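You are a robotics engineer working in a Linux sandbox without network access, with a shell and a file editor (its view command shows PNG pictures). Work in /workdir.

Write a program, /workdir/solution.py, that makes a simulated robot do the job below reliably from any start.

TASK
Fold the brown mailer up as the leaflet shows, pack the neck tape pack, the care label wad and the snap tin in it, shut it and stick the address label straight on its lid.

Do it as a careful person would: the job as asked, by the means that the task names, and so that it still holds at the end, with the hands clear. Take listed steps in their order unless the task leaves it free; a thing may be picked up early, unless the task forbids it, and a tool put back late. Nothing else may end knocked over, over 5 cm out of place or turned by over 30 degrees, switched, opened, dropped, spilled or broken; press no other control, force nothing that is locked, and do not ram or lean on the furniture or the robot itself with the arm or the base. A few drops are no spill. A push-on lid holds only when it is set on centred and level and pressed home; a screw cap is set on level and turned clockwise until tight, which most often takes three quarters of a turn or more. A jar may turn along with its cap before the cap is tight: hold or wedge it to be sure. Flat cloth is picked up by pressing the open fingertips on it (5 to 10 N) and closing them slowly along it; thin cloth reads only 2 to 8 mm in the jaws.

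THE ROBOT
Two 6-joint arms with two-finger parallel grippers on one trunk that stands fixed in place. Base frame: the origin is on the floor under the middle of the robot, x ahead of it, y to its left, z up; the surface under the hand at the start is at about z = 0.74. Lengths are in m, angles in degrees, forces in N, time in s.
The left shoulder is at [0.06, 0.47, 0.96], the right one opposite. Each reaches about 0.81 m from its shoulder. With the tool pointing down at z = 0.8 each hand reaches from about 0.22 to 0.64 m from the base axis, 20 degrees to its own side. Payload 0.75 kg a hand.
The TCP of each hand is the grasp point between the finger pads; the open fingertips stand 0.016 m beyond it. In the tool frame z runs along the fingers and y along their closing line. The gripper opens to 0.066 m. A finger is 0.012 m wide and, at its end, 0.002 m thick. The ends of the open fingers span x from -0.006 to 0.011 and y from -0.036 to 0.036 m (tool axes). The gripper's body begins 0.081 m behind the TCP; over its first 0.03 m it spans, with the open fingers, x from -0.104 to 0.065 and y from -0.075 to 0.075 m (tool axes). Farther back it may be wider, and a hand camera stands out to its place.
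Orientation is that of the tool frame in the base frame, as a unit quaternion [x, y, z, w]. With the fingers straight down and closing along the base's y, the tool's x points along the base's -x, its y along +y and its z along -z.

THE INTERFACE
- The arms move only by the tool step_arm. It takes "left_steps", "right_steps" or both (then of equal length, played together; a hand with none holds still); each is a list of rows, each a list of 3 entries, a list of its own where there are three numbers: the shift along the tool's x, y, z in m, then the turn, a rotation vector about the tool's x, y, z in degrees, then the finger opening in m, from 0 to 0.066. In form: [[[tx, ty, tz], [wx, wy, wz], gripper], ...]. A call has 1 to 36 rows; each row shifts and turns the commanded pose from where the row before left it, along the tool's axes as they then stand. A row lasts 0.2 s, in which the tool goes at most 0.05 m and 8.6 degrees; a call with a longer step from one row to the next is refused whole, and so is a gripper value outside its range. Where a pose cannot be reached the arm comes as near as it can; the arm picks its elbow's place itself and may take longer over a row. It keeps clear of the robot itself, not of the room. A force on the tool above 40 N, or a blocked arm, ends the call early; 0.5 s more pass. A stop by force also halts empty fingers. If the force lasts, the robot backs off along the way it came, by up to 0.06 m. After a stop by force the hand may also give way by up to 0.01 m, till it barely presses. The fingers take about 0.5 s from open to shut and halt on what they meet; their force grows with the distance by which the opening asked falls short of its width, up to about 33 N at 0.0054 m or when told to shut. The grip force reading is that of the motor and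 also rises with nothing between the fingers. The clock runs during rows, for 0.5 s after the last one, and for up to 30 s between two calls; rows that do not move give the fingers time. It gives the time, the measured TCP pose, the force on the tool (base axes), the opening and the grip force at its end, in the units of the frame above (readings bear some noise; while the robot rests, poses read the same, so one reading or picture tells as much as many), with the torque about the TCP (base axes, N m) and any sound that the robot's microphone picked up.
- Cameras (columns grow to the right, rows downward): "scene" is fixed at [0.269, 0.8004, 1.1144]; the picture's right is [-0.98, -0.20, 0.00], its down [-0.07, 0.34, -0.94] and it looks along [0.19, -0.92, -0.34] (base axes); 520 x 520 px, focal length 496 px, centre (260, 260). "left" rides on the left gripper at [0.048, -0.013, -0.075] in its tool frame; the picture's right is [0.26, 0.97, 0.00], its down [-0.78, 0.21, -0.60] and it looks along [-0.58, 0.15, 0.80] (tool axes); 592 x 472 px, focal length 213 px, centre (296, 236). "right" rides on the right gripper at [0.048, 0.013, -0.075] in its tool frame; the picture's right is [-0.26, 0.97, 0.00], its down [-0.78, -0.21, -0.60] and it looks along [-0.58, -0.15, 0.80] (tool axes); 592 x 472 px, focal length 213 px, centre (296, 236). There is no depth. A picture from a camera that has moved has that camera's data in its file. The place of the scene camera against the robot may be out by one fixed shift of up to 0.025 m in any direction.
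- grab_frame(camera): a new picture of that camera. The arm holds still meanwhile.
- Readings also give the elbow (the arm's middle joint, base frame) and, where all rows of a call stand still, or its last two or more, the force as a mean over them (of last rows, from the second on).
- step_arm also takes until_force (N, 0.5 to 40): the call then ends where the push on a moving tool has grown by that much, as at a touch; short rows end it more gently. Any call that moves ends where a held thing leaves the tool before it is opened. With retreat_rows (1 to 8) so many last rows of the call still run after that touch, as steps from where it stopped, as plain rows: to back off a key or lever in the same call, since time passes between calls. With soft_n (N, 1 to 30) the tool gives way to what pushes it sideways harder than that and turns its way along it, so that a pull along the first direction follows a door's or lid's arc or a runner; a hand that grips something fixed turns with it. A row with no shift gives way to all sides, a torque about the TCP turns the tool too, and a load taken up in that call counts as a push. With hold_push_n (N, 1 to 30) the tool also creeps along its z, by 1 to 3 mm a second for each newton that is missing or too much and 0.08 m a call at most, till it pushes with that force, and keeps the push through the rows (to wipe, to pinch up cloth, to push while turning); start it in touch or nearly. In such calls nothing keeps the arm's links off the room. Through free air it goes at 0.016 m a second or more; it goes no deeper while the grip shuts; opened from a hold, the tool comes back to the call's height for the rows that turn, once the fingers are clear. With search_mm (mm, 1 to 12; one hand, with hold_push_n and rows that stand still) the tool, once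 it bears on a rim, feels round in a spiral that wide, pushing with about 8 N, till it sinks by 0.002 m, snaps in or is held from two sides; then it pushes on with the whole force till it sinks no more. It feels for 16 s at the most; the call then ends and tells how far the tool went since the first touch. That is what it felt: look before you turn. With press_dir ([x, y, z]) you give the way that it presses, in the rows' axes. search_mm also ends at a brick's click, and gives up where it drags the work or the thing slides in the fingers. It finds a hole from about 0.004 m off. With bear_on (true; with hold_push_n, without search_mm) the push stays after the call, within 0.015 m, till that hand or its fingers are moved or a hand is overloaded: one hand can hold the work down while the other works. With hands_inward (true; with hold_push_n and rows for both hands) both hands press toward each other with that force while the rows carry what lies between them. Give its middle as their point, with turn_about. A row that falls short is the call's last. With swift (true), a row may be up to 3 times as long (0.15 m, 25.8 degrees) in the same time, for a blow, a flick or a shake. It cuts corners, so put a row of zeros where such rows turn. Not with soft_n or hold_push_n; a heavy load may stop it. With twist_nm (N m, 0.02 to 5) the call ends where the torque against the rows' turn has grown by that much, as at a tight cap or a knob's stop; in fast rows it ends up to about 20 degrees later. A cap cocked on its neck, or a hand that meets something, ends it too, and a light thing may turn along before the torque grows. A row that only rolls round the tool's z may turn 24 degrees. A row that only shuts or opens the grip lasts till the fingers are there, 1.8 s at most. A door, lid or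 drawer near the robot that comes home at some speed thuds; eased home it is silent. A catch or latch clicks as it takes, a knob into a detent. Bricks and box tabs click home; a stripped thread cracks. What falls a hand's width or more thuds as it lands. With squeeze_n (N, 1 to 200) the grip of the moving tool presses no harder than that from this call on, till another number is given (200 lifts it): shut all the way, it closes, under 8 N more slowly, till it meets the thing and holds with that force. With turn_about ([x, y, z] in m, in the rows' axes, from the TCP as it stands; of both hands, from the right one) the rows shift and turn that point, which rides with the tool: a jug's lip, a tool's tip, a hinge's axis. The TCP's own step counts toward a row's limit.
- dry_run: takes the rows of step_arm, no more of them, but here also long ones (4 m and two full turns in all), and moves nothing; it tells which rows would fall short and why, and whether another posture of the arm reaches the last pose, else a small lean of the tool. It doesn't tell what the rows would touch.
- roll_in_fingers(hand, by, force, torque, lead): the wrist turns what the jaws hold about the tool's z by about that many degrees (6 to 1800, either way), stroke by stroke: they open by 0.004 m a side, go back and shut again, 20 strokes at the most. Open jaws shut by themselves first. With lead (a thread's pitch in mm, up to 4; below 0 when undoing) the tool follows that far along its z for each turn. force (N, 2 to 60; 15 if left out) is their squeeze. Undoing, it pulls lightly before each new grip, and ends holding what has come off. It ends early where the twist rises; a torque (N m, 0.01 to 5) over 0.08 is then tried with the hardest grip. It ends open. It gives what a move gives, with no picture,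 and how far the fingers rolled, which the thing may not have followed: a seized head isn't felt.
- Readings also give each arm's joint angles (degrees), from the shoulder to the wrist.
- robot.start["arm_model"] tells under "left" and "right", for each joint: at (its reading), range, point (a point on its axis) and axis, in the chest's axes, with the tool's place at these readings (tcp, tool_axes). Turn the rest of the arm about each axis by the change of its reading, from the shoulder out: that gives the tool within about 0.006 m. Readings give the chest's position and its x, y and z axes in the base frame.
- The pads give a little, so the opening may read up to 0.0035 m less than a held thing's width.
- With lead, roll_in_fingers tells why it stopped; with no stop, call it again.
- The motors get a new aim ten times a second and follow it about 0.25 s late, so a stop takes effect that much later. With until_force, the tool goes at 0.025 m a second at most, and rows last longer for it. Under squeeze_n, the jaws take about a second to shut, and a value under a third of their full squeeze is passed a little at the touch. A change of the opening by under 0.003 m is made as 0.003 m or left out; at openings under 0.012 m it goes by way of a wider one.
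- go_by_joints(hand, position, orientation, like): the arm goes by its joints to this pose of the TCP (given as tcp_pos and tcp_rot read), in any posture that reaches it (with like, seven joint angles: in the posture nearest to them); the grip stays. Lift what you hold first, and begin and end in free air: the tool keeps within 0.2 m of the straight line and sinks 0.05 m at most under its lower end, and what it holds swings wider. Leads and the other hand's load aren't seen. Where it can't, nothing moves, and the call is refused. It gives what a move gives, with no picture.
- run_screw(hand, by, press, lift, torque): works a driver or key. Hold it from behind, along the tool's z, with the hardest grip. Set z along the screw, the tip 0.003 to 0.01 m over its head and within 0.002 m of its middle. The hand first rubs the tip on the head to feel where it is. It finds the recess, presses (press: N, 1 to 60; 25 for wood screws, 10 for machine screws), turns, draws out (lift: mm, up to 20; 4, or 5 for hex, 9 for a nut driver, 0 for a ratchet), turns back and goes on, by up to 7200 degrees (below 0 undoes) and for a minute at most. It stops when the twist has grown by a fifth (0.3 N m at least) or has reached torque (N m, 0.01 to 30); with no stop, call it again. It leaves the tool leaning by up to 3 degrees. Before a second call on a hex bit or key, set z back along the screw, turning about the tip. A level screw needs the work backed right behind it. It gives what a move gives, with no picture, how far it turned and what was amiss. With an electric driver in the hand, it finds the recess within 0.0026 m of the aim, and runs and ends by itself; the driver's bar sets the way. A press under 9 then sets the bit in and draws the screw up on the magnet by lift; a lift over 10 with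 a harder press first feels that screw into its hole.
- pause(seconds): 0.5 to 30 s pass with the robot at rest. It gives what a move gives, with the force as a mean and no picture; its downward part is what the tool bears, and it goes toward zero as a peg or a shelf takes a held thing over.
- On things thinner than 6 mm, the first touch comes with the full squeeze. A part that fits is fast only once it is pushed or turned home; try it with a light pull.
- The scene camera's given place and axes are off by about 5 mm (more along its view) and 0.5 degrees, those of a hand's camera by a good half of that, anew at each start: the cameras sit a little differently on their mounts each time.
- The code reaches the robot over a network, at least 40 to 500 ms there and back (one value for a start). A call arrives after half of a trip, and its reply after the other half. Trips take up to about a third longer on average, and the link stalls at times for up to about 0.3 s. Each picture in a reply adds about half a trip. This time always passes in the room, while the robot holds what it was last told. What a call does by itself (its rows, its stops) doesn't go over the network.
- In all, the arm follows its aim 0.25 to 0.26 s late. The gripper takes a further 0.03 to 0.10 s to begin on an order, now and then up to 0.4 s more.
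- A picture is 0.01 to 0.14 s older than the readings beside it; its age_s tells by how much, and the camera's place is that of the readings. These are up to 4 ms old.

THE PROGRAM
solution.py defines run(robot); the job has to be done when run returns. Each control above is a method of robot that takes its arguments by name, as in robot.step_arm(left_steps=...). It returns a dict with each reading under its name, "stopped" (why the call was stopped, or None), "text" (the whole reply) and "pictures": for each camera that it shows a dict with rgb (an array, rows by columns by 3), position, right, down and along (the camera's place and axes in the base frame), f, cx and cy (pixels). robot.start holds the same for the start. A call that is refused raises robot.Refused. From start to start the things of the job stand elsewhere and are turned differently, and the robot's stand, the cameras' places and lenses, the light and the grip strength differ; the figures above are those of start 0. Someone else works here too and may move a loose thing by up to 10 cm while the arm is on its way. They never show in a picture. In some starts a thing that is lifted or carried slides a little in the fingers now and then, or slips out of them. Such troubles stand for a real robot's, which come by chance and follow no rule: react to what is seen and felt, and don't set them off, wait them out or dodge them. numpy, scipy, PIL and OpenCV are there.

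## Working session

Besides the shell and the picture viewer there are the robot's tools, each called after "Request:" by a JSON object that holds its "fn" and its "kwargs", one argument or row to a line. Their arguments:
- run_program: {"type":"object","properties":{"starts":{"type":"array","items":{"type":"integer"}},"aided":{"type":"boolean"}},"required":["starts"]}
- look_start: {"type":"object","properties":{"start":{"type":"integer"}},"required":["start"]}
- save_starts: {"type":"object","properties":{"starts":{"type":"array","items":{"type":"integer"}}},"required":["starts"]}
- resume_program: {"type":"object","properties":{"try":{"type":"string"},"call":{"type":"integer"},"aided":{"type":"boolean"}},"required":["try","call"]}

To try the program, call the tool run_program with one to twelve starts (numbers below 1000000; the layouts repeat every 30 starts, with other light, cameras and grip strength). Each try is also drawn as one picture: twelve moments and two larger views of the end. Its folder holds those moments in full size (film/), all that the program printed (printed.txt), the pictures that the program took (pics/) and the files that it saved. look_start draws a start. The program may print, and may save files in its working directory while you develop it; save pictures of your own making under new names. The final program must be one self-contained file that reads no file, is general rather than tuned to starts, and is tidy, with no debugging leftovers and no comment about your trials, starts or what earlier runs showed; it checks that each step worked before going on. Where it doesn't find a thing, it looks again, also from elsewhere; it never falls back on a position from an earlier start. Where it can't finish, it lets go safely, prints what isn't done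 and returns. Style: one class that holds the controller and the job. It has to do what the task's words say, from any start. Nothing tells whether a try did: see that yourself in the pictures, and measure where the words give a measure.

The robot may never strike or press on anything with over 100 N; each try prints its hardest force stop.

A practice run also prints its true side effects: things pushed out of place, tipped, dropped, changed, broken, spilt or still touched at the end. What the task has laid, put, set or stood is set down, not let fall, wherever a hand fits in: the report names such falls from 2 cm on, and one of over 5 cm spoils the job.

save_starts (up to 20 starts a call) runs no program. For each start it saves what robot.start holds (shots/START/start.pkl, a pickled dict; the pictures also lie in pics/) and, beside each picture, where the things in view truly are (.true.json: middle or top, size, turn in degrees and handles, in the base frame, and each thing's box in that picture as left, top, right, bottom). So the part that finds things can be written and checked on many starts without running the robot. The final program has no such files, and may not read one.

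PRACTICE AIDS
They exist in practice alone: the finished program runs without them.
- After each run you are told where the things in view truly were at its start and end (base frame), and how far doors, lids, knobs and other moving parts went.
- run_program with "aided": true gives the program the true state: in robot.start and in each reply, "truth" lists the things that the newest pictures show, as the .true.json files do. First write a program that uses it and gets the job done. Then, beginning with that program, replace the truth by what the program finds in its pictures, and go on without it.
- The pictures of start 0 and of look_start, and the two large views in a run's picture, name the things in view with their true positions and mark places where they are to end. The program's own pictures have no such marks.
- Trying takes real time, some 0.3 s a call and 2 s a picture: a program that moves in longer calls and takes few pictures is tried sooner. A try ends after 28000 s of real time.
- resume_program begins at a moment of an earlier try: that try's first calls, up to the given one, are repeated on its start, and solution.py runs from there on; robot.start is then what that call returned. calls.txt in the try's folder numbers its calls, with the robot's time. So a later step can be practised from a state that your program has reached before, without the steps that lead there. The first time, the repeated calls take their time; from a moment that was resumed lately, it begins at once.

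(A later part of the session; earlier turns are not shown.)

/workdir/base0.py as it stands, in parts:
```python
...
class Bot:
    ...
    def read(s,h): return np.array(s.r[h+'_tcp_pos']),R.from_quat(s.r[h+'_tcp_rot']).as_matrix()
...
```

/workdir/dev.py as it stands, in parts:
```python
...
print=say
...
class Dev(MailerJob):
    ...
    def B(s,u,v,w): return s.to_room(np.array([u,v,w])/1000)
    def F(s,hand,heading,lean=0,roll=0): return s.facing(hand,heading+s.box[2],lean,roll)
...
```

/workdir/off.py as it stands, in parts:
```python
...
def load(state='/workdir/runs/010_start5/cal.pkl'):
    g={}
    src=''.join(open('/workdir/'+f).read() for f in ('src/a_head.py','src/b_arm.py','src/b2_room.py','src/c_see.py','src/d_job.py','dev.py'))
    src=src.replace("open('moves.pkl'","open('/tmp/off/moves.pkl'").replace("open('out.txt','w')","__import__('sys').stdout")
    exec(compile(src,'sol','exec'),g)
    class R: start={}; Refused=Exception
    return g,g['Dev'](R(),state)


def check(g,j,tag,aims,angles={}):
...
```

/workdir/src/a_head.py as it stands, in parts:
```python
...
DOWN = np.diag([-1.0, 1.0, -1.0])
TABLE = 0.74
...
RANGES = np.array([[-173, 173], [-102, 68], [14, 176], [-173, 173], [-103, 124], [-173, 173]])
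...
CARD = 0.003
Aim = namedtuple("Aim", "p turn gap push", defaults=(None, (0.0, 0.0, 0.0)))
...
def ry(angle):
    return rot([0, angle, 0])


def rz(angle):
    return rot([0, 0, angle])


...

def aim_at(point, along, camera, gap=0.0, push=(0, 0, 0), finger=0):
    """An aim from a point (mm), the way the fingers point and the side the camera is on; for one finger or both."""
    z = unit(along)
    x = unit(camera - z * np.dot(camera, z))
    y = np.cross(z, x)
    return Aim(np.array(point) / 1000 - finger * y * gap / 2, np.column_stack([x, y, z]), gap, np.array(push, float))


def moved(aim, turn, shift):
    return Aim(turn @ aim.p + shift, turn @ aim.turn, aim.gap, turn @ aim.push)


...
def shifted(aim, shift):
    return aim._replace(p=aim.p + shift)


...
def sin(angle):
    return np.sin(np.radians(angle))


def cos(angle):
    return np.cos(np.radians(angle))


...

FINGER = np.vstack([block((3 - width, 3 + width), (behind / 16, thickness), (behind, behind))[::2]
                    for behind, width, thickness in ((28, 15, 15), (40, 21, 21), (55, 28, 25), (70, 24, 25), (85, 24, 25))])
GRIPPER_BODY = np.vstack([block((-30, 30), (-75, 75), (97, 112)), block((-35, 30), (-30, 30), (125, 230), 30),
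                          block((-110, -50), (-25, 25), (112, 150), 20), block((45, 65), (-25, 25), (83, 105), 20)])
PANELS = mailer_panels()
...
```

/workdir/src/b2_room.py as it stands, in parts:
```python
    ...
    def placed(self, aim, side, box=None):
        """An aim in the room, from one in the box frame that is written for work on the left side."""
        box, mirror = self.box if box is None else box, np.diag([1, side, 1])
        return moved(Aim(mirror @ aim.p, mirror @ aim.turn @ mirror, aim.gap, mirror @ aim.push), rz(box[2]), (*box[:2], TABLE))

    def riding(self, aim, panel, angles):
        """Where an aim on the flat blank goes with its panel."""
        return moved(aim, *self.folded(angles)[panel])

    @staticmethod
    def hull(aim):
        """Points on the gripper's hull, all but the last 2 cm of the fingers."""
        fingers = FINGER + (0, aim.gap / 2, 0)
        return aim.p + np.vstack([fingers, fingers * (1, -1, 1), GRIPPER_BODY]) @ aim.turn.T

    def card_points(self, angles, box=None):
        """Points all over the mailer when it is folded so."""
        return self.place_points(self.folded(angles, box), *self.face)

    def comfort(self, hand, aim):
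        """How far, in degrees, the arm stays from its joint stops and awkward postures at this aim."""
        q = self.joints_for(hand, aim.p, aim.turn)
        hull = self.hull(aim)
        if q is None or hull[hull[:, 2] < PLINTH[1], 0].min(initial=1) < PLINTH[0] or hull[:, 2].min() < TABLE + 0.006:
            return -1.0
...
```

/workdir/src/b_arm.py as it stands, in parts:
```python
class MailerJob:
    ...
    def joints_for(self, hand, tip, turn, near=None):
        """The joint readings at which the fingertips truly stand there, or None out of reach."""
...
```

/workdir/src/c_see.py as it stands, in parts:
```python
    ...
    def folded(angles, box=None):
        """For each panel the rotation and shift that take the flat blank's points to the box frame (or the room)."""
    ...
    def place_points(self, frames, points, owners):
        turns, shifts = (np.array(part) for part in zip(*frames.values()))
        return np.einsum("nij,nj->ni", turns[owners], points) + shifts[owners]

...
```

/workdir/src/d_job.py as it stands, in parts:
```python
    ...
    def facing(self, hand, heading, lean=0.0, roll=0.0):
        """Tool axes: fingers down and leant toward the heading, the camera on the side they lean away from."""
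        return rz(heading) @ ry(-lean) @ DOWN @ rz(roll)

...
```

```bash
cd /workdir && cat e10.py; echo ------; cat runs/034_start5/out.txt | cut -c1-200; echo -----; cat e16.py; cat runs/033_start5/out.txt | cut -c1-200 | head -40
```

```text
def run(robot):
    j=Dev(robot,'/workdir/runs/010_start5/cal.pkl')
    j.hold('right',178,-30,j.F('right',55,45),force=15,w=10)
    def W(lean,side=0,roll=0): return rz(j.box[2])@ry(-side)@rx(-lean)@DOWN@rz(roll)
    def go(pts,R=W(14,8),gap=0.04,**k): return j.fgo('left',pts,R,gap,1,**k)
    U=183; D=8; H=7; w0=2
    go([(U,141,60)]); go([(U,141,w0+5)]); j.settle('left')
    go([(U,141,w0),(U,141,w0,None,(0,0,-D))],speed=0.02,free=False,wait=1); w0=j.fin[2]
    go([(U,135,w0,None,(0,-H,-D))],speed=0.02,free=False,wait=1)
    def arc(a,h,d=0,r=53.5): return (U,81.6+r*np.cos(np.radians(a)),w0+r*np.sin(np.radians(a)),None,-h*np.array([0,np.cos(np.radians(a)),np.sin(np.radians(a))])-(0,0,d))
    go([arc(0,H,D*.6),arc(0,H,D*.3),arc(0,H),arc(3,H)]+[arc(a,H) for a in (10,20,30,40,50,60,68)],speed=0.05,free=False); j.snap('68','left')
    go([arc(62,0,0,70)],speed=0.05,free=False,wait=1); j.snap('off','left')
    if j.spy.truth['left lid wing']['now']<15: return
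    j.go('right',(178,-30,50)); j.hold('right',-20,-135,j.F('right',80,15),force=10,w=7)
    go([(U,150,40)],W(52)); go([(U,145,6)],W(52)); go([(U,108,6)],W(52),speed=0.05); j.snap('under','left')
    j.mark('wing')
    def lid(a,r=U-56.6,v=108): return (56.6+r*np.cos(np.radians(a)),v,4+r*np.sin(np.radians(a)),W(52,0,a*0.9))
    go([lid(a) for a in (10,20,30)],speed=0.08); j.snap('30','left','scene')
    go([lid(a) for a in (45,60)],speed=0.08); j.snap('60','scene')
    go([lid(a) for a in (75,90)],speed=0.08); j.snap('90','scene')
    go([lid(a) for a in (105,120)],speed=0.08); j.snap('120','left','scene')
    go([lid(a) for a in (105,90)]+[lid(90,v=160)],speed=0.08); j.snap('off','left','scene')
    j.mark('end')
------
[112] at 118 box [0.365, 0.037, 0.742] 5 t0 B=105 L=3 rfe=1 lw=25 | l[14.3 46.2 91.7] F[10 -4 -3] r[ -19.4 -174.9    5.4] F[ 1  3 12]
[115]    rest box [0.364, 0.037, 0.742] 6 t0 B=51 L=1 rfe=1 lw=34 | l[135.5  49.7  74.5] F[-6  3  4] r[ -19.7 -175.2    5.2] F[ 2  3 11]
[118] at 118 box [0.363, 0.037, 0.742] 6 t0 B=105 L=3 rfe=1 lw=25 | l[13.4 47.  90.4] F[ 6 -2 -4] r[ -19.8 -175.2    5.1] F[ 2  4 11]
[121]    rest box [0.363, 0.037, 0.742] 6 t0 B=53 L=2 rfe=1 lw=38 | l[133.   46.6  71.1] F[-9  5  4] r[ -19.8 -175.3    5.1] F[ 2  4 12]
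[124] at 118 box [0.362, 0.037, 0.742] 6 t0 B=103 L=3 rfe=1 lw=25 | l[14.9 44.6 91.4] F[10 -4 -5] r[ -19.8 -175.3    5.1] F[ 1  2 10]
[128]    rest box [0.36, 0.036, 0.741] 7 t0 B=19 L=51 rfe=1 lw=34 | l[138.5  48.7  75. ] F[-8  9 10] r[ -20.4 -175.8    4.9] F[ 0  2 10]
[131] at 135 box [0.361, 0.036, 0.741] 6 t0 B=109 L=50 rfe=1 lw=25 | l[-10.5  43.1  79.1] F[ 7 -3  0] r[ -20.3 -175.9    5. ] F[ 1  2 11]
[134]    rest box [0.361, 0.036, 0.741] 6 t0 B=17 L=59 rfe=1 lw=33 | l[128.8  45.9  72.2] F[-8  7  8] r[ -20.2 -175.8    5.4] F[ 0  1 10]
[137] at 150 box [0.361, 0.036, 0.742] 6 t0 B=131 L=48 rfe=1 lw=25 | l[-31.4  42.2  58.3] F[ 6 -6 -2] r[ -20.2 -175.8    5.4] F[ 1  2 12]
[140]    rest box [0.361, 0.036, 0.742] 6 t0 B=68 L=34 rfe=1 lw=25 | l[126.5  42.   67.5] F[-9  3  4] r[ -20.2 -175.8    5.4] F[ 0  2 12]
[143] at 165 box [0.361, 0.036, 0.741] 6 t0 B=140 L=57 lbe=-7 rfe=1 rbe=-7 lw=13 | l[-43.5  35.   41.5] F[-1 -3 17] r[ -20.1 -175.9    5.4] F[ 1  3 10]
[146]    rest box [0.362, 0.036, 0.742] 6 t0 B=79 L=34 rfe=1 lw=18 | l[125.7  43.6  63.4] F[-10   4   4] r[ -20.2 -175.8    5.4] F[ 0  1 12]
[147] 165 box [0.362, 0.036, 0.742] 6 t0 B=79 L=34 rfe=1 lw=18 | l[125.7  43.6  63.4] F[-10   4   4] r[ -20.2 -175.8    5.4] F[ 0  1 12]
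[150] at 174 box [0.362, 0.036, 0.741] 6 t0 B=143 L=55 lbe=-12 rfe=1 rbe=-12 lw=11 | l[-43.5  33.1  39.1] F[-9  6 34] r[ -20.2 -176.1    4.9] F[2 2 9]
[153]    rest box [0.363, 0.036, 0.742] 6 t0 B=85 L=35 lbe=-2 rfe=1 rbe=-2 lw=18 | l[129.3  47.4  58.3] F[-9  3  6] r[ -20.2 -175.8    5.4] F[ 0  2 12]
  STOP 154 step_arm stopped in row 19 (left hand): the force on the tool passed its limit at 58 N (the readings are from after the
-----
def run(robot):
    j=Dev(robot,'/workdir/runs/028_start5/drag.pkl'); j.angles.update(back=43,lid=0)
    j.down({'right':Aim(j.B(30,-15,4),j.F('right',90,30,-180),0)},20); j.relax('right')
    V=45; D=6
    for lean,H,over in ((10,4,2),(0,5,2),(10,8,2),(18,5,4)):
        say('variant',lean,H)
        R=rz(j.box[2])@ry(-lean)@DOWN@rz(90); w0=1
        def go(pts,gap=0.04,**k): return j.fgo('left',pts,R,gap,-1,**k)
        go([(-125,V,60)]); j.fit_mailer([j.look('left')]); say(j.box*(1000,1000,1))
        go([(-124,V,w0+5)]); j.settle('left')
        go([(-124,V,w0),(-124,V,w0,None,(0,0,-D))],speed=0.02,free=False,wait=1); w0=j.fin[2]
        go([(-118.5,V,w0,None,(H,0,-D))],speed=0.02,free=False,wait=1)
        def arc(a,h=0,d=0,r=50): return (-56.6-r*np.cos(np.radians(a)),V,w0+r*np.sin(np.radians(a)),None,h*np.array([np.cos(np.radians(a)),0,-np.sin(np.radians(a))])-(0,0,d))
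        go([arc(0,H,0,61),arc(15,H,0,62-over),arc(30,H*.7,0,60-over),arc(45,0,0,54)],speed=0.1,free=False); j.snap('f45','left')
        if j.spy.truth['front wall']['now']>20: break
    else: return
    def test(top,wait=0,gap=0.066):
        a0=j.spy.truth['front wall']['now']
        go([arc(a) for a in np.linspace(min(a0,top),top,6)],gap,speed=0.08,wait=1); j.look('left'); j.tell(f'at {top}')
        if wait: j.robot.pause(seconds=wait)
        go([arc(a) for a in np.linspace(top,top*0.3,6)],gap,speed=0.08,wait=3); j.look('left'); j.tell(f'   rest')
    test(60,0,0.04); test(60,20,0.04); test(80,0,0.04)
    j.off('right'); j.down({'right':Aim(j.B(0,-170,4),j.F('right',80,20,-90),0)},10); j.relax('right'); j.mark('f85')
    test(100); test(120); test(120); test(120,20); test(140); j.snap('140','left','scene'); test(160); test(170); j.snap('170','left','scene')
    j.robot.pause(seconds=30); j.snap('wait','left'); j.mark('f170')
  STOP 106 step_arm stopped in row 3 (right hand): the force on the tool passed its limit at 40 N (the readings are from after the
  STOP 107 step_arm stopped in row 7 (right hand): the force on the tool passed its limit at 43 N (the readings are from after the
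[112] at 118 box [0.308, -0.005, 0.759] 10 t7 B=60 rbe=-1 ro=2 rt=3 ri=2 lw=30 | l[13.4 43.  86. ] F[ 9 -4 -4] r[  12.6 -191.8   41.8] F[ 0  0 -3]
[115]    rest box [0.308, -0.004, 0.742] 10 t0 B=60? rbe=-1 lw=25 | l[133.1  44.8  70.7] F[-2  1  2] r[  12.6 -191.8   42.3] F[ 1  0 -4]
[118] at 118 box [0.267, -0.02, 0.741] 21 t0 B=53 L=1 rbe=-1 lw=25 | l[12.6 44.3 89.6] F[ 8 -4 -4] r[  13.3 -191.4   43.3] F[ 2  1 -3]
[121]    rest box [0.267, -0.02, 0.741] 21 t0 B=53? L=1 rfe=1 rbe=-1 lw=25 | l[131.8  43.3  70.7] F[-9  4  5] r[  13.6 -191.2   43.9] F[ 1  1 -2]
[124] at 118 box [0.256, -0.026, 0.742] 24 t0 B=50 L=1 rfe=1? rbe=-1 lw=25 | l[14.1 44.2 90.9] F[ 8 -5 -5] r[  13.7 -191.2   44.2] F[ 3  2 -3]
[128]    rest box [0.256, -0.025, 0.742] 24 t0 B=50? L=1 rfe=1 rbe=-1 lw=25 | l[132.5  41.7  69.5] F[-10   3   5] r[  15.1 -190.6   47.2] F[1 1 0]
[131] at 135 box [0.24, -0.035, 0.741] 28 t0 B=49 L=1 rfe=1? rbe=-1 lw=25 | l[-13.1  44.5  74.3] F[ 8 -4 -4] r[  15.3 -190.5   47.7] F[ 2  0 -1]
[134]    rest box [0.241, -0.034, 0.741] 27 t0 B=46 L=1 rfe=1 rbe=-1 lw=25? | l[130.2  44.1  72.6] F[-10   4   4] r[  15.4 -190.5   48. ] F[1 1 0]
[137] at 150 box [0.24, -0.035, 0.742] 28 t0 B=52 L=1 rfe=1? rbe=-1 lw=25 | l[-28.5  43.7  54.4] F[ 7 -4 -5] r[  15.5 -190.5   48.2] F[ 1  1 -1]
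[140]    rest box [0.241, -0.035, 0.741] 27 t0 B=46 L=1 rfe=1 rbe=-1 lw=25? | l[132.5  44.2  71.9] F[-6  2  4] r[  15.6 -190.4   48.7] F[ 1  1 -1]
[143] at 165 box [0.24, -0.035, 0.742] 28 t0 B=47 L=8 rfe=1? rbe=-1 lw=30 | l[-36.1  45.8  33.7] F[7 4 8] r[  15.6 -190.3   48.7] F[ 0  1 -1]
[146]    rest box [0.241, -0.034, 0.742] 27 t0 B=46 L=1 rfe=1 rbe=-1 lw=30? | l[129.5  44.3  71. ] F[-9  4  4] r[  15.6 -190.3   48.8] F[ 1 -1  0]
[147] 165 box [0.241, -0.034, 0.742] 27 t0 B=46 L=1 rfe=1 rbe=-1 lw=30? | l[129.5  44.3  71. ] F[-9  4  4] r[  15.6 -190.3   48.8] F[ 1 -1  0]
[150] at 174 box [0.24, -0.035, 0.742] 27 t0 B=52 L=2 rfe=1? rbe=-1 lw=30 | l[-45.3  44.6  14. ] F[1 0 1] r[  15.7 -190.3   48.9] F[0 0 0]
[153]    rest box [0.241, -0.035, 0.742] 27 t0 B=46 L=1 rfe=1 rbe=-1 lw=30? | l[131.7  46.2  72.5] F[-10   3   4] r[  15.8 -190.2   49.4] F[1 0 0]
[156] at 174 box [0.24, -0.035, 0.742] 27 t0 B=31 L=30 rfe=1? rbe=-1 lw=31 | l[-37.   52.4  20.7] F[ 5  7 10] r[  16.  -190.1   49.4] F[ 1  0 -1]
[160]    rest box [0.24, -0.035, 0.742] 27 t0 B=46 L=11 rfe=1 rbe=-1 lw=29? | l[128.8  45.9  64.2] F[-10   4   5] r[  16.  -190.2   49.7] F[ 0  1 -1]
[161] 174 box [0.24, -0.035, 0.742] 27 t0 B=46 L=11 rfe=1 rbe=-1 lw=29? | l[128.8  45.9  64.2] F[-10   4   5] r[  16.  -190.2   49.7] F[ 0  1 -1]
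[163] wait box [0.24, -0.035, 0.742] 27 t0 B=46 L=11 rfe=1 rbe=-1 lw=29? | l[128.8  45.9  64.2] F[-10   4   5] r[  16.  -190.2   49.7] F[ 0  1 -1]
MARK b174 call 163 t 283.6
```

```bash
cd /workdir && cat lay.py && python3 lay.py && ls -t dbg | head -3
```

```text
import json,glob,numpy as np,cv2
exec(open('src/a_head.py').read().split('class MailerJob')[0])
def things(s):
    T={}
    for f in glob.glob(f'shots/{s}/pics/*.true.json'):
        d=json.load(open(f))
        for t in (d if isinstance(d,list) else d.get('things',d.get('truth',[]))): T[t['name']]=t
    return T
if __name__=='__main__':
  ims=[];names=set()
  for s in range(20):
    T=things(s); names|=set(T)
    im=np.full((330,480,3),255,np.uint8)
    def px(p): p=np.asarray(p); return np.round(np.stack([240-p[...,1]*400,330-(p[...,0]-0.05)*400],-1)).astype(np.int32)
    m=T['brown mailer']
    for P in PANELS.values(): cv2.polylines(im,[px(P.outline@rz(m['yaw']+90)[:2,:2].T+m['centre'][:2])],True,(40,100,160))
    for n,t in T.items():
        if n.startswith('brown') or 'size' not in t: continue
        c=np.array([[1,1],[1,-1],[-1,-1],[-1,1]])*np.array(t['size'][:2])/2
        cv2.polylines(im,[px(c@rz(t.get('yaw',0))[:2,:2].T+t['centre'][:2])],True,(0,0,0))
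    cv2.line(im,tuple(px([0.15,1])),tuple(px([0.15,-1])),(0,0,255))
    for y in(.47,-.47): cv2.circle(im,tuple(px([0.06,y])),240,(0,200,0))
    cv2.putText(im,f"{s} {m['centre'][:2]} {m['yaw']+90:.0f}",(5,15),0,0.5,(0,0,0))
    ims.append(im)
  print([n for n in names if not n.startswith('brown')])
  cv2.imwrite('dbg/a.png',np.vstack([np.hstack(ims[i:i+4]) for i in range(0,20,4)]))
['label feeder', 'address label', 'neck tape pack', 'snap tin', 'care label wad', 'trim board']
a.png
fits2.pkl
top.npy
```

View /workdir/dbg/a.png

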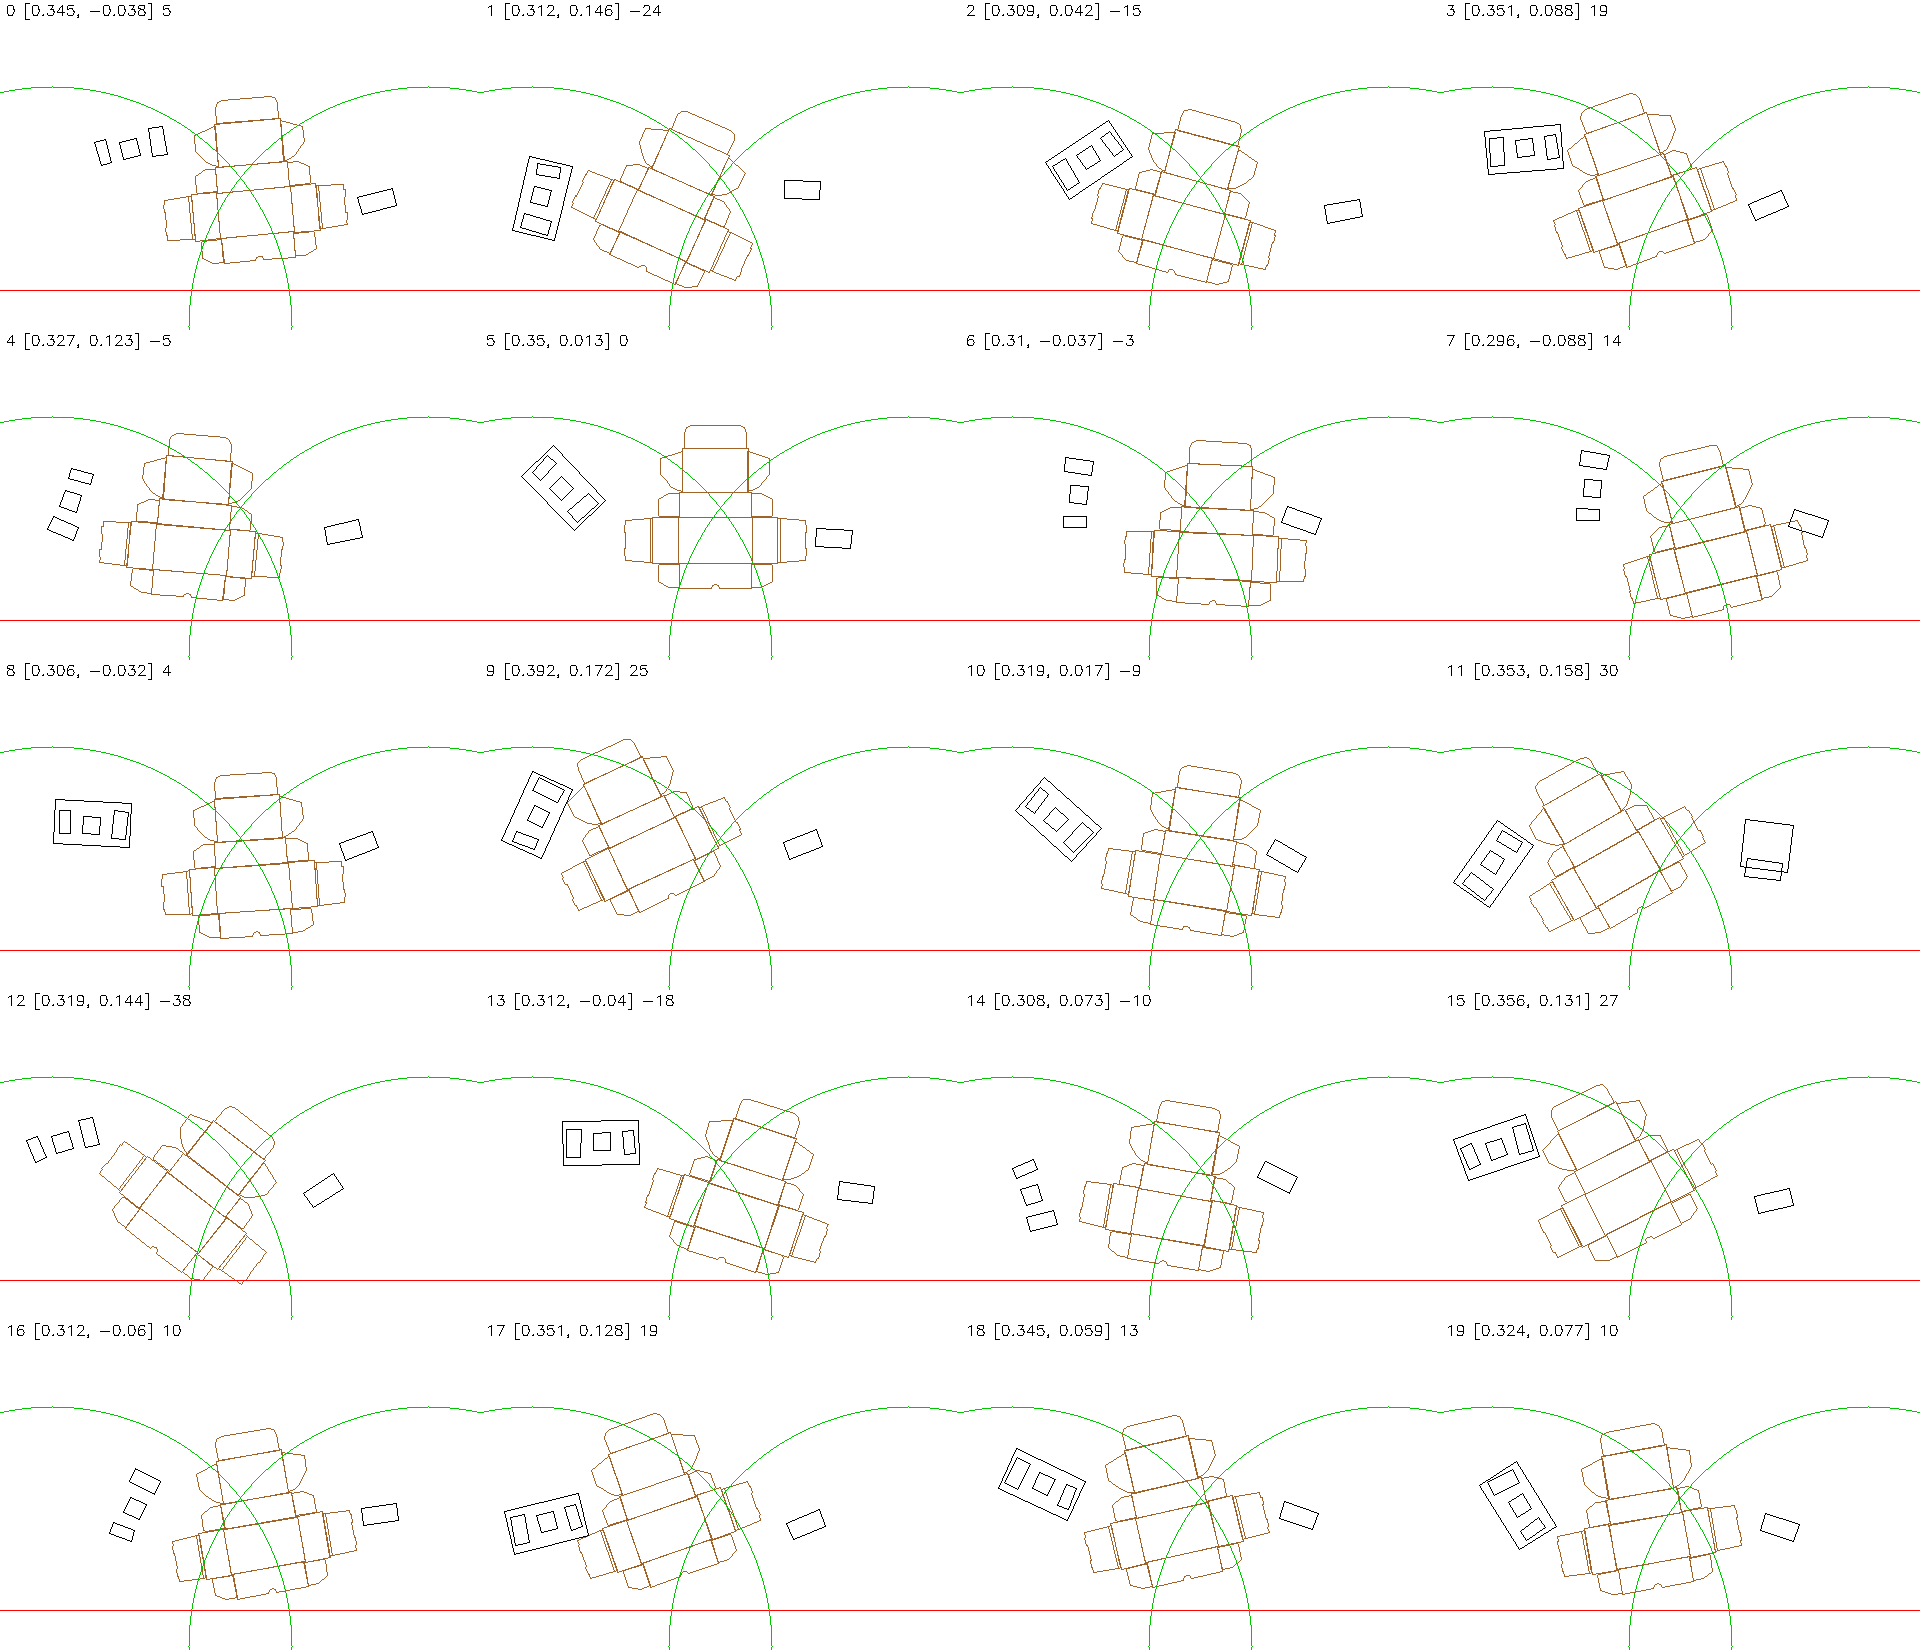

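```bash
cd /workdir && cat > t1.py <<'E'
from off import *
g,j=load('/workdir/runs/025_start5/back2.pkl'); globals().update({k:g[k] for k in ('Aim','rz','ry','rx','rot','aim_at','sin','cos','TABLE','UP')})
print(j.box, j.aim)
from scipy.spatial import cKDTree
j.angles.update(back=0,lid=0)
P=j.card_points({},np.zeros(3))-(0,0,TABLE); keep=P[:,0]>-0.0566
H=np.array([-0.0566,0,0.0015])
C=np.vstack([(P[keep]-H)@ry(-a).T+H for a in (20,40,60)]); C=C@rz(j.box[2]).T+(*j.box[:2],TABLE); T=cKDTree(C)
res=[]
for u in (-95,-105):
 for lean,heading in [(0,0)]+[(l,h) for l in (10,20,30,40) for h in range(30,170,20)]:
  for roll in range(-180,180,15):
    a=Aim(j.B(u,-45,3),j.F('right',heading,lean,roll),0)
    e=j.comfort('right',a); d=T.query(j.hull(a))[0].min()
    if e>3 and d>0.008: res.append((round(d*1000),round(e),u,heading,lean,roll,round(j.hull(a)[j.hull(a)[:,2]<0.87,0].min(),3)))
print(len(res)); [print(r) for r in sorted(res,key=lambda r:-min(r[0],20)-min(r[1],20)-min(r[-1],0.205)*1000)[:12]]
E
python3 t1.py
```

```text
[ 0.4  0.  -0.8] {'left': Aim(p=array([0.4, 0.2, 0.9]), turn=array([[-0.3,  0.9,  0.2],
       [ 0.8,  0.3, -0.5],
       [-0.5, -0. , -0.9]]), gap=0.0, push=array([0., 0., 0.])), 'right': Aim(p=array([ 0.4, -0.2,  0.9]), turn=array([[-0.3, -0.9,  0.2],
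       [-0.8,  0.3,  0.5],
       [-0.5, -0. , -0.9]]), gap=0.0, push=array([0., 0., 0.]))}
12
(10, 24, -105, 110, 20, -30, np.float64(0.184))
(10, 27, -105, 150, 10, 15, np.float64(0.183))
(13, 29, -105, 130, 10, -15, np.float64(0.171))
(9, 27, -105, 150, 10, 0, np.float64(0.173))
(9, 27, -105, 150, 10, -15, np.float64(0.17))
(10, 30, -95, 110, 10, -30, np.float64(0.163))
(11, 27, -105, 150, 10, -30, np.float64(0.153))
(16, 29, -105, 130, 10, -45, np.float64(0.146))
(9, 30, -95, 110, 10, -45, np.float64(0.152))
(9, 27, -105, 150, 10, -45, np.float64(0.151))
(12, 29, -105, 130, 10, -30, np.float64(0.147))
(9, 24, -105, 110, 20, -45, np.float64(0.149))
```

```bash
cd /workdir && python3 - <<'E'
import re
p='src/a_head.py'; s=open(p).read()
old=s[s.index("FINGER = np.vstack"):s.index("GRIPPER_BODY")]
new='''def finger_edges():
    """Points along the four edges of the finger on the +y side (tool axes, from its tip)."""
    behind = np.r_[0:56:4, 60:90:8]
    width = np.interp(behind, (0, 14, 40, 55, 70), (7, 8.5, 21, 28, 24))
    faces = (behind / 16, np.interp(behind, (0, 40, 55), (2.5, 21, 25)))
    return np.vstack([np.c_[2 + side * width, face, -behind] for side in (-1, 1) for face in faces]) / 1000


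FINGER = finger_edges()
'''
s=s.replace(old,new)
s=s.replace('''def aim_at(point, along''','''def facing(heading, lean=0.0, roll=0.0):
    """Tool axes: fingers down and leant toward the heading; without roll the camera is on the upper side."""
    return rz(heading) @ ry(-lean) @ DOWN @ rz(roll)


def aim_at(point, along''')
open(p,'w').write(s)
p='src/b2_room.py'; s=open(p).read()
old=s[s.index("    @staticmethod\n    def hull"):s.index("    def card_points")]
new='''    @staticmethod
    def hull(aim, fingers=FINGER[FINGER[:, 2] < -0.025], body=GRIPPER_BODY):
        """Points on the gripper's hull, all but the ends of the fingers."""
        fingers = fingers + (0, aim.gap / 2, 0)
        return aim.p + np.vstack([fingers, fingers * (1, -1, 1), body]) @ aim.turn.T

    def touching(self, aim, panel, angles, inside=False):
        """The aim, moved square to a panel until the fingers just touch its outer (or inner) face."""
        turn, shift = self.folded(angles)[panel]
        flat = (self.hull(aim, FINGER, np.zeros((0, 3))) - shift) @ turn
        cells = np.clip(flat[:, :2] * 2000 + (300.5, 500.5), 0, 999).astype(int)
        heights = flat[self.cover[cells[:, 0], cells[:, 1]] == list(PANELS).index(panel) + 1, 2]
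        return shifted(aim, turn[:, 2] * (CARD - heights.min() if inside else -heights.max()))

'''
s=s.replace(old,new)
open(p,'w').write(s)
E
cat > design.py <<'E'
"""offline search for tool orientations (left hand, box frame)"""
from off import *
import numpy as np
from scipy.spatial import cKDTree
from scipy.spatial.transform import Rotation as Ro
g,j=load('/workdir/runs/028_start5/drag.pkl')
globals().update({k:g[k] for k in ('Aim','rz','ry','rx','rot','aim_at','sin','cos','TABLE','UP','facing','FINGER','GRIPPER_BODY','PANELS','RANGES','moved','shifted','unit','DOWN')})
NAMES=list(PANELS)
def Rz(a): return Ro.from_euler('z',np.reshape(a,(-1,1)),degrees=True).as_matrix()
def Ry(a): return Ro.from_euler('y',np.reshape(a,(-1,1)),degrees=True).as_matrix()
def ik(P,R):
    w=P-R[:,:,2]*0.2157-np.array([0.06,0.47,0.96]); up=np.hypot(.06,.3); off=np.arctan2(.06,.3)
    c=((w**2).sum(1)-up**2-.09)/(2*up*.3); bad=abs(c)>1; c=np.clip(c,-1,1); b=np.arccos(c)
    ln=np.arctan2(np.hypot(w[:,0],w[:,1]),w[:,2])-np.arctan2(.3*np.sin(b),up+.3*c)
    wa,q1,q2=np.degrees([np.arctan2(w[:,1],w[:,0]),ln-off,b+off])
    m=np.transpose(Rz(wa)@Ry(q1+q2),(0,2,1))@R
    a,bb,cc=np.degrees([np.arctan2(m[:,1,2],m[:,0,2]),np.arccos(np.clip(m[:,2,2],-1,1)),np.arctan2(m[:,2,1],-m[:,2,0])])
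    q=np.c_[-wa,q1,q2,-a,bb,-cc]
    e=np.minimum(np.minimum(q-RANGES[:,0],RANGES[:,1]-q).min(1),np.minimum(q2-25,bb-8)); e[bad]=-50
    return q,e
BOXES=[(0.385,0.0,0),(0.385,0.07,8),(0.385,-0.06,-8)]
def grid(headings=range(-180,180,15),leans=(0,10,20,30,40,50,60,70),rolls=range(-180,180,15)):
    return np.array([(h,l,r) for l in leans for h in (headings if l else [-90]) for r in rolls],float)
def frames(G): return Rz(G[:,0])@Ry(-G[:,1])@DOWN@Rz(G[:,2])
def dense(angles):
    cells=np.argwhere(j.cover[::6,::6])*6
    pts=np.c_[(cells-(300,500))/2000,np.full(len(cells),0.0015)]; own=j.cover[tuple(cells.T)]-1
    return j.place_points(j.folded(angles),pts,own),own
def evaluate(G,point,angles,gap=0.0,finger=0,panel=None,inside=False,soft=(),others=None,boxes=None,side=1,extra=()):
    """point mm in box frame; side=-1: the right hand (all mirrored by the caller)"""
    R=frames(G); P=np.array(point)/1000-finger*R[:,:,1]*gap/2
    f=FINGER+(0,gap/2,0); f=np.vstack([f,f*(1,-1,1)])
    if panel:
        turn,shift=j.folded(angles)[panel]; flat=(P[:,None]+f@np.transpose(R,(0,2,1))-shift)@turn
        cells=np.clip(flat[...,:2]*2000+(300.5,500.5),0,999).astype(int); on=j.cover[cells[...,0],cells[...,1]]==NAMES.index(panel)+1
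        d=0.003-np.where(on,flat[...,2],1).min(1) if inside else -np.where(on,flat[...,2],-1).max(1)
        d=np.clip(d,-0.1,0.1); P=P+d[:,None]*turn[:,2]
    else: d=np.zeros(len(G))
    ease=np.full(len(G),99.);plinth=np.full(len(G),99.)
    body=P[:,None]+GRIPPER_BODY@np.transpose(R,(0,2,1)); fing=P[:,None]+f[f[:,2]<-0.02]@np.transpose(R,(0,2,1))
    for k,b in enumerate(boxes or BOXES):
        o=np.array([*b[:2],TABLE]); q,e=ik(P@rz(b[2]).T+o,rz(b[2])@R); ease=np.minimum(ease,e)
        if k==0: q0=q
        H=body@rz(b[2]).T+o; plinth=np.minimum(plinth,np.maximum(H[...,0]-0.19,H[...,2]-0.865).min(1)*1000)
    low=body[...,2].min(1)*1000
    ok=(ease>0)&(plinth>-5)&(low>8)&(fing[...,2].min(1)>0.004)
    cb=np.zeros(len(G));cf=np.zeros(len(G));co=np.full(len(G),99.)
    C,own=dense(angles)
    for a in extra:
        c,o=dense({**angles,**a}); C=np.vstack([C,c]); own=np.r_[own,o]
    cb[ok]=cKDTree(C).query(body[ok],distance_upper_bound=0.04,workers=2)[0].min(1).clip(0,0.04)*1000
    keep=~np.isin(own,[NAMES.index(n) for n in list(soft)+([panel] if panel else [])])
    cf[ok]=cKDTree(C[keep]).query(fing[ok],distance_upper_bound=0.03,workers=2)[0].min(1).clip(0,0.03)*1000
    if others is not None: co[ok]=cKDTree(others).query(np.concatenate([body,fing],1)[ok],distance_upper_bound=0.06,workers=2)[0].min(1).clip(0,0.06)*1000
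    return dict(ok=ok,ease=ease,plinth=plinth,low=low,cb=cb,cf=cf,co=co,d=abs(d)*1000,q=q0,P=P,R=R,G=G)
def score(E,low=50,dmax=25):
    m=np.c_[E['ease']/15,E['plinth']/20+0.2,E['low']/low,(E['cb']-5)/15,(E['cf']-3)/8,(E['co']-15)/25,2-E['d']/dmax].clip(-1,1)
    return np.where(E['ok'],m.min(1)*2+m.mean(1),-9)
def line(E,i,S): return f"{E['G'][i].astype(int)} S={S[i]:.2f} ease={E['ease'][i]:.0f} pl={E['plinth'][i]:.0f} low={E['low'][i]:.0f} body={E['cb'][i]:.0f} fing={E['cf'][i]:.0f} oth={E['co'][i]:.0f} d={E['d'][i]:.0f} q={E['q'][i].round().astype(int)}"
def best(Es,n=5,**k):
    """one orientation for all states"""
    Ss=[score(E,**k) for E in Es]; S=np.min(Ss,0)
    for i in np.argsort(-S)[:n]:
        w=int(np.argmin([s[i] for s in Ss])); print('  ',w,line(Es[w],i,Ss[w]))
def chain(Es,tags=None,weight=0.01,step=50,**k):
    Ss=[score(E,**k) for E in Es]; idx=[np.argsort(-S)[:900] for S in Ss]; cost=-Ss[0][idx[0]]; back=[]
    for t in range(1,len(Es)):
        A,B=Es[t-1]['R'][idx[t-1]].reshape(-1,9),Es[t]['R'][idx[t]].reshape(-1,9)
        ang=np.degrees(np.arccos(((A@B.T-1)/2).clip(-1,1))); dq=abs(Es[t-1]['q'][idx[t-1]][:,None]-Es[t]['q'][idx[t]][None]).max(2)
        c=cost[:,None]+weight*ang+(ang>step)*9+(dq>step*1.6)*9; back.append(c.argmin(0)); cost=c.min(0)-Ss[t][idx[t]]
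    i=cost.argmin(); path=[i]
    for b in back[::-1]: path.append(b[path[-1]])
    path=[idx[t][i] for t,i in enumerate(path[::-1])]
    for t,i in enumerate(path): print('  ',tags[t] if tags else t,line(Es[t],i,Ss[t]))
    return np.vstack([j.hull(Aim(Es[t]['P'][i],Es[t]['R'][i],0.0)) for t,i in enumerate(path)])
def on(panel,flat,angles):
    t,s=j.folded(angles)[panel]; return (t@(np.array(flat)/1000)+s)*1000
def mirror(angles): return {k.replace('left','X').replace('right','left').replace('X','right'):v for k,v in angles.items()}
E
cat > t1.py <<'E'
from design import *
import time; t=time.time()
G=grid(range(-150,-20,10))
Es=[];bs=(40,65,90,115,142)
for b in bs:
    A={'back':b,'left wing':30}
    Es.append(evaluate(G,on('lid',(np.interp(b,(90,142),(160,135)),52,0),A),A,panel='lid',soft=['left wing']))
H=chain(Es,bs,low=70); print(time.time()-t)
print('holder flap')
G=grid()
for spot in ((-20,150,3),(-20,175,3),(-35,140,3)):
  print(spot); best([evaluate(G,spot,{'back':142},soft=['left outer','left top','left inner'],others=H*(1,-1,1),extra=[{'back':b} for b in (90,105,120,132)])],3,low=90)
E
python3 t1.py
```

```text
   40 [-70  60  45] S=0.47 ease=1 pl=99 low=13 body=5 fing=23 oth=99 d=50 q=[  29   54   80  100   35 -171]
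   65 [-90  70  30] S=1.04 ease=2 pl=99 low=47 body=12 fing=30 oth=99 d=27 q=[  26   52   79   91   58 -157]
   90 [-100   50   30] S=2.52 ease=12 pl=99 low=106 body=20 fing=24 oth=99 d=21 q=[  31   42   79   60   56 -135]
   115 [-100   50   30] S=3.00 ease=19 pl=99 low=89 body=26 fing=30 oth=99 d=7 q=[  34   37   93   68   49 -143]
   142 [-100   40   30] S=3.00 ease=22 pl=99 low=72 body=40 fing=22 oth=99 d=2 q=[  39   37   96   59   41 -135]
1.7565560340881348
holder flap
(-20, 150, 3)
   0 [-90  30 120] S=1.82 ease=16 pl=33 low=47 body=12 fing=19 oth=60 d=0 q=[ 35  32 115  61  28 131]
   0 [-105   30    0] S=1.80 ease=24 pl=83 low=42 body=14 fing=24 oth=60 d=0 q=[  33   35  109   51   38 -114]
   0 [-75  30  30] S=1.73 ease=8 pl=55 low=40 body=17 fing=21 oth=60 d=0 q=[  38   30  120   74   18 -137]
(-20, 175, 3)
   0 [-90  20  30] S=2.16 ease=13 pl=65 low=57 body=15 fing=30 oth=60 d=0 q=[  36   30  114   36   28 -115]
   0 [-105   30  135] S=2.04 ease=25 pl=69 low=50 body=22 fing=30 oth=60 d=0 q=[ 30  33 112  52  38 107]
   0 [-105   30 -135] S=2.04 ease=25 pl=86 low=50 body=24 fing=30 oth=60 d=0 q=[ 30  33 112  52  38  17]
(-35, 140, 3)
   0 [-90  30  15] S=1.74 ease=15 pl=55 low=40 body=12 fing=11 oth=60 d=0 q=[  37   31  117   64   26 -125]
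   0 [-75  30   0] S=1.73 ease=8 pl=40 low=42 body=12 fing=14 oth=60 d=0 q=[  41   29  121   78   17 -108]
   0 [-75  30  15] S=1.64 ease=8 pl=43 low=40 body=11 fing=15 oth=60 d=0 q=[  41   29  121   78   17 -123]
```

```bash
cd /workdir && cat > t1.py <<'E'
from design import *
for box in ((0.35,0.013,0),(0.385,0.04,0)):
  j.box=np.array(box); print(box)
  for skew in (38,30):
    pin=aim_at((175,66,1.5),(-sin(skew),-cos(skew),0),np.array((-1,0,0.)))
    for b in (50,60,90,120,146):
        check(g,j,f'{skew} b{b}',{'left':j.placed(j.riding(pin,'lid',{'back':b}),1)},{'back':b})
j.box=np.array((0.385,0.04,0))
H=np.array([0.0566,0,0])
for skew in (0,15,30):
 for cam in (1,-1):
  pin=aim_at((-102,40,1.5),(cos(skew),-sin(skew),0),np.array((0,cam,0.)))
  o=''
  for tilt,f in ((35,0),(35,20),(15,55),(0,90),(0,112)):
    a=j.riding(pin,'front',{'front':f}); a=moved(a,ry(tilt),H-ry(tilt)@H); a=j.placed(a,-1)
    q=j.joints_for('right',a.p,a.turn); o+=f" | {None if q is None else q.round().astype(int)[2:]} {j.comfort('right',a):.0f}"
  print(skew,cam,o)
E
python3 t1.py
```

```text
(0.35, 0.013, 0)
38 b50: l q=[ 23  58  59  64  81 -71] ease=10 low=72 left wing:2 lid:2 tuck:15 | 
38 b60: l q=[ 25  49  73  64  72 -82] ease=19 low=91 left wing:2 lid:2 tuck:15 | 
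38 b90: l q=[  32   28  106   77   44 -118] ease=36 low=120 left wing:2 lid:2 tuck:15 | 
38 b120: l q=[ 45  21 129 141  33 164] ease=9 low=91 left wing:2 lid:2 tuck:15 | 
38 b146: l q=None ease=-1 low=26 left wing:2 lid:2 tuck:15 | 
30 b50: l q=[ 22  56  67  73  77 -79] ease=12 low=61 lid:2 left wing:3 | 
30 b60: l q=[ 24  48  79  74  70 -90] ease=20 low=79 lid:2 left wing:3 | 
30 b90: l q=[  30   30  108   90   49 -132] ease=38 low=105 lid:2 left wing:3 | 
30 b120: l q=[ 41  25 130 136  45 164] ease=9 low=79 lid:2 left wing:3 | 
30 b146: l q=[ 52  36 137 168  68 119] ease=-1 low=18 lid:2 left wing:3 | 
(0.385, 0.04, 0)
38 b50: l q=[ 19  64  47  62  87 -67] ease=4 low=72 left wing:2 lid:2 tuck:15 | 
38 b60: l q=[ 21  53  64  61  77 -79] ease=15 low=91 left wing:2 lid:2 tuck:15 | 
38 b90: l q=[  27   30  101   73   48 -117] ease=38 low=120 left wing:2 lid:2 tuck:15 | 
38 b120: l q=[ 37  22 127 129  35 170] ease=3 low=91 left wing:2 lid:2 tuck:15 | 
38 b146: l q=[ 48  33 138 171  62 117] ease=2 low=26 left wing:2 lid:2 tuck:15 | 
30 b50: l q=[ 18  61  57  70  82 -75] ease=7 low=61 lid:2 left wing:3 | 
30 b60: l q=[ 20  52  71  70  74 -87] ease=16 low=79 lid:2 left wing:3 | 
30 b90: l q=[  25   32  103   84   53 -129] ease=36 low=105 lid:2 left wing:3 | 
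30 b120: l q=[ 33  26 127 126  46 169] ease=4 low=79 lid:2 left wing:3 | 
30 b146: l q=[ 42  36 137 158  68 121] ease=15 low=18 lid:2 left wing:3 | 
0 1  | [ 88 -68  63  33] -1 | [ 82 -43  58   8] 31 | [ 78 -24  58  -7] 28 | [ 64  -2  68 -27] 20 | [ 32  15  96 -35] 1
0 -1  | [  88  -68   63 -147] -1 | [  82  -43   58 -172] 1 | [ 78 -24  58 173] 0 | [ 64  -2  68 153] 20 | [ 32  15  96 145] 1
15 1  | [103 -86  47  49] -1 | [ 98 -51  36  16] 28 | [ 94 -22  34  -9] 26 | [ 82   9  47 -37] 28 | [ 61  26  72 -45] 15
15 -1  | [ 103  -86   47 -131] -1 | [  98  -51   36 -164] 9 | [ 94 -22  34 171] 2 | [ 82   9  47 143] 28 | [ 61  26  72 135] 15
30 1  | [ 115 -118   38   76] -1 | [110 -82  16  44] 8 | [106 -10  11 -23] 3 | [ 95  35  30 -63] 22 | [ 78  42  57 -61] 21
30 -1  | [ 115 -118   38 -104] -1 | [ 110  -82   16 -136] 8 | [106 -10  11 157] 3 | [ 95  35  30 117] 22 | [ 78  42  57 119] 21
```

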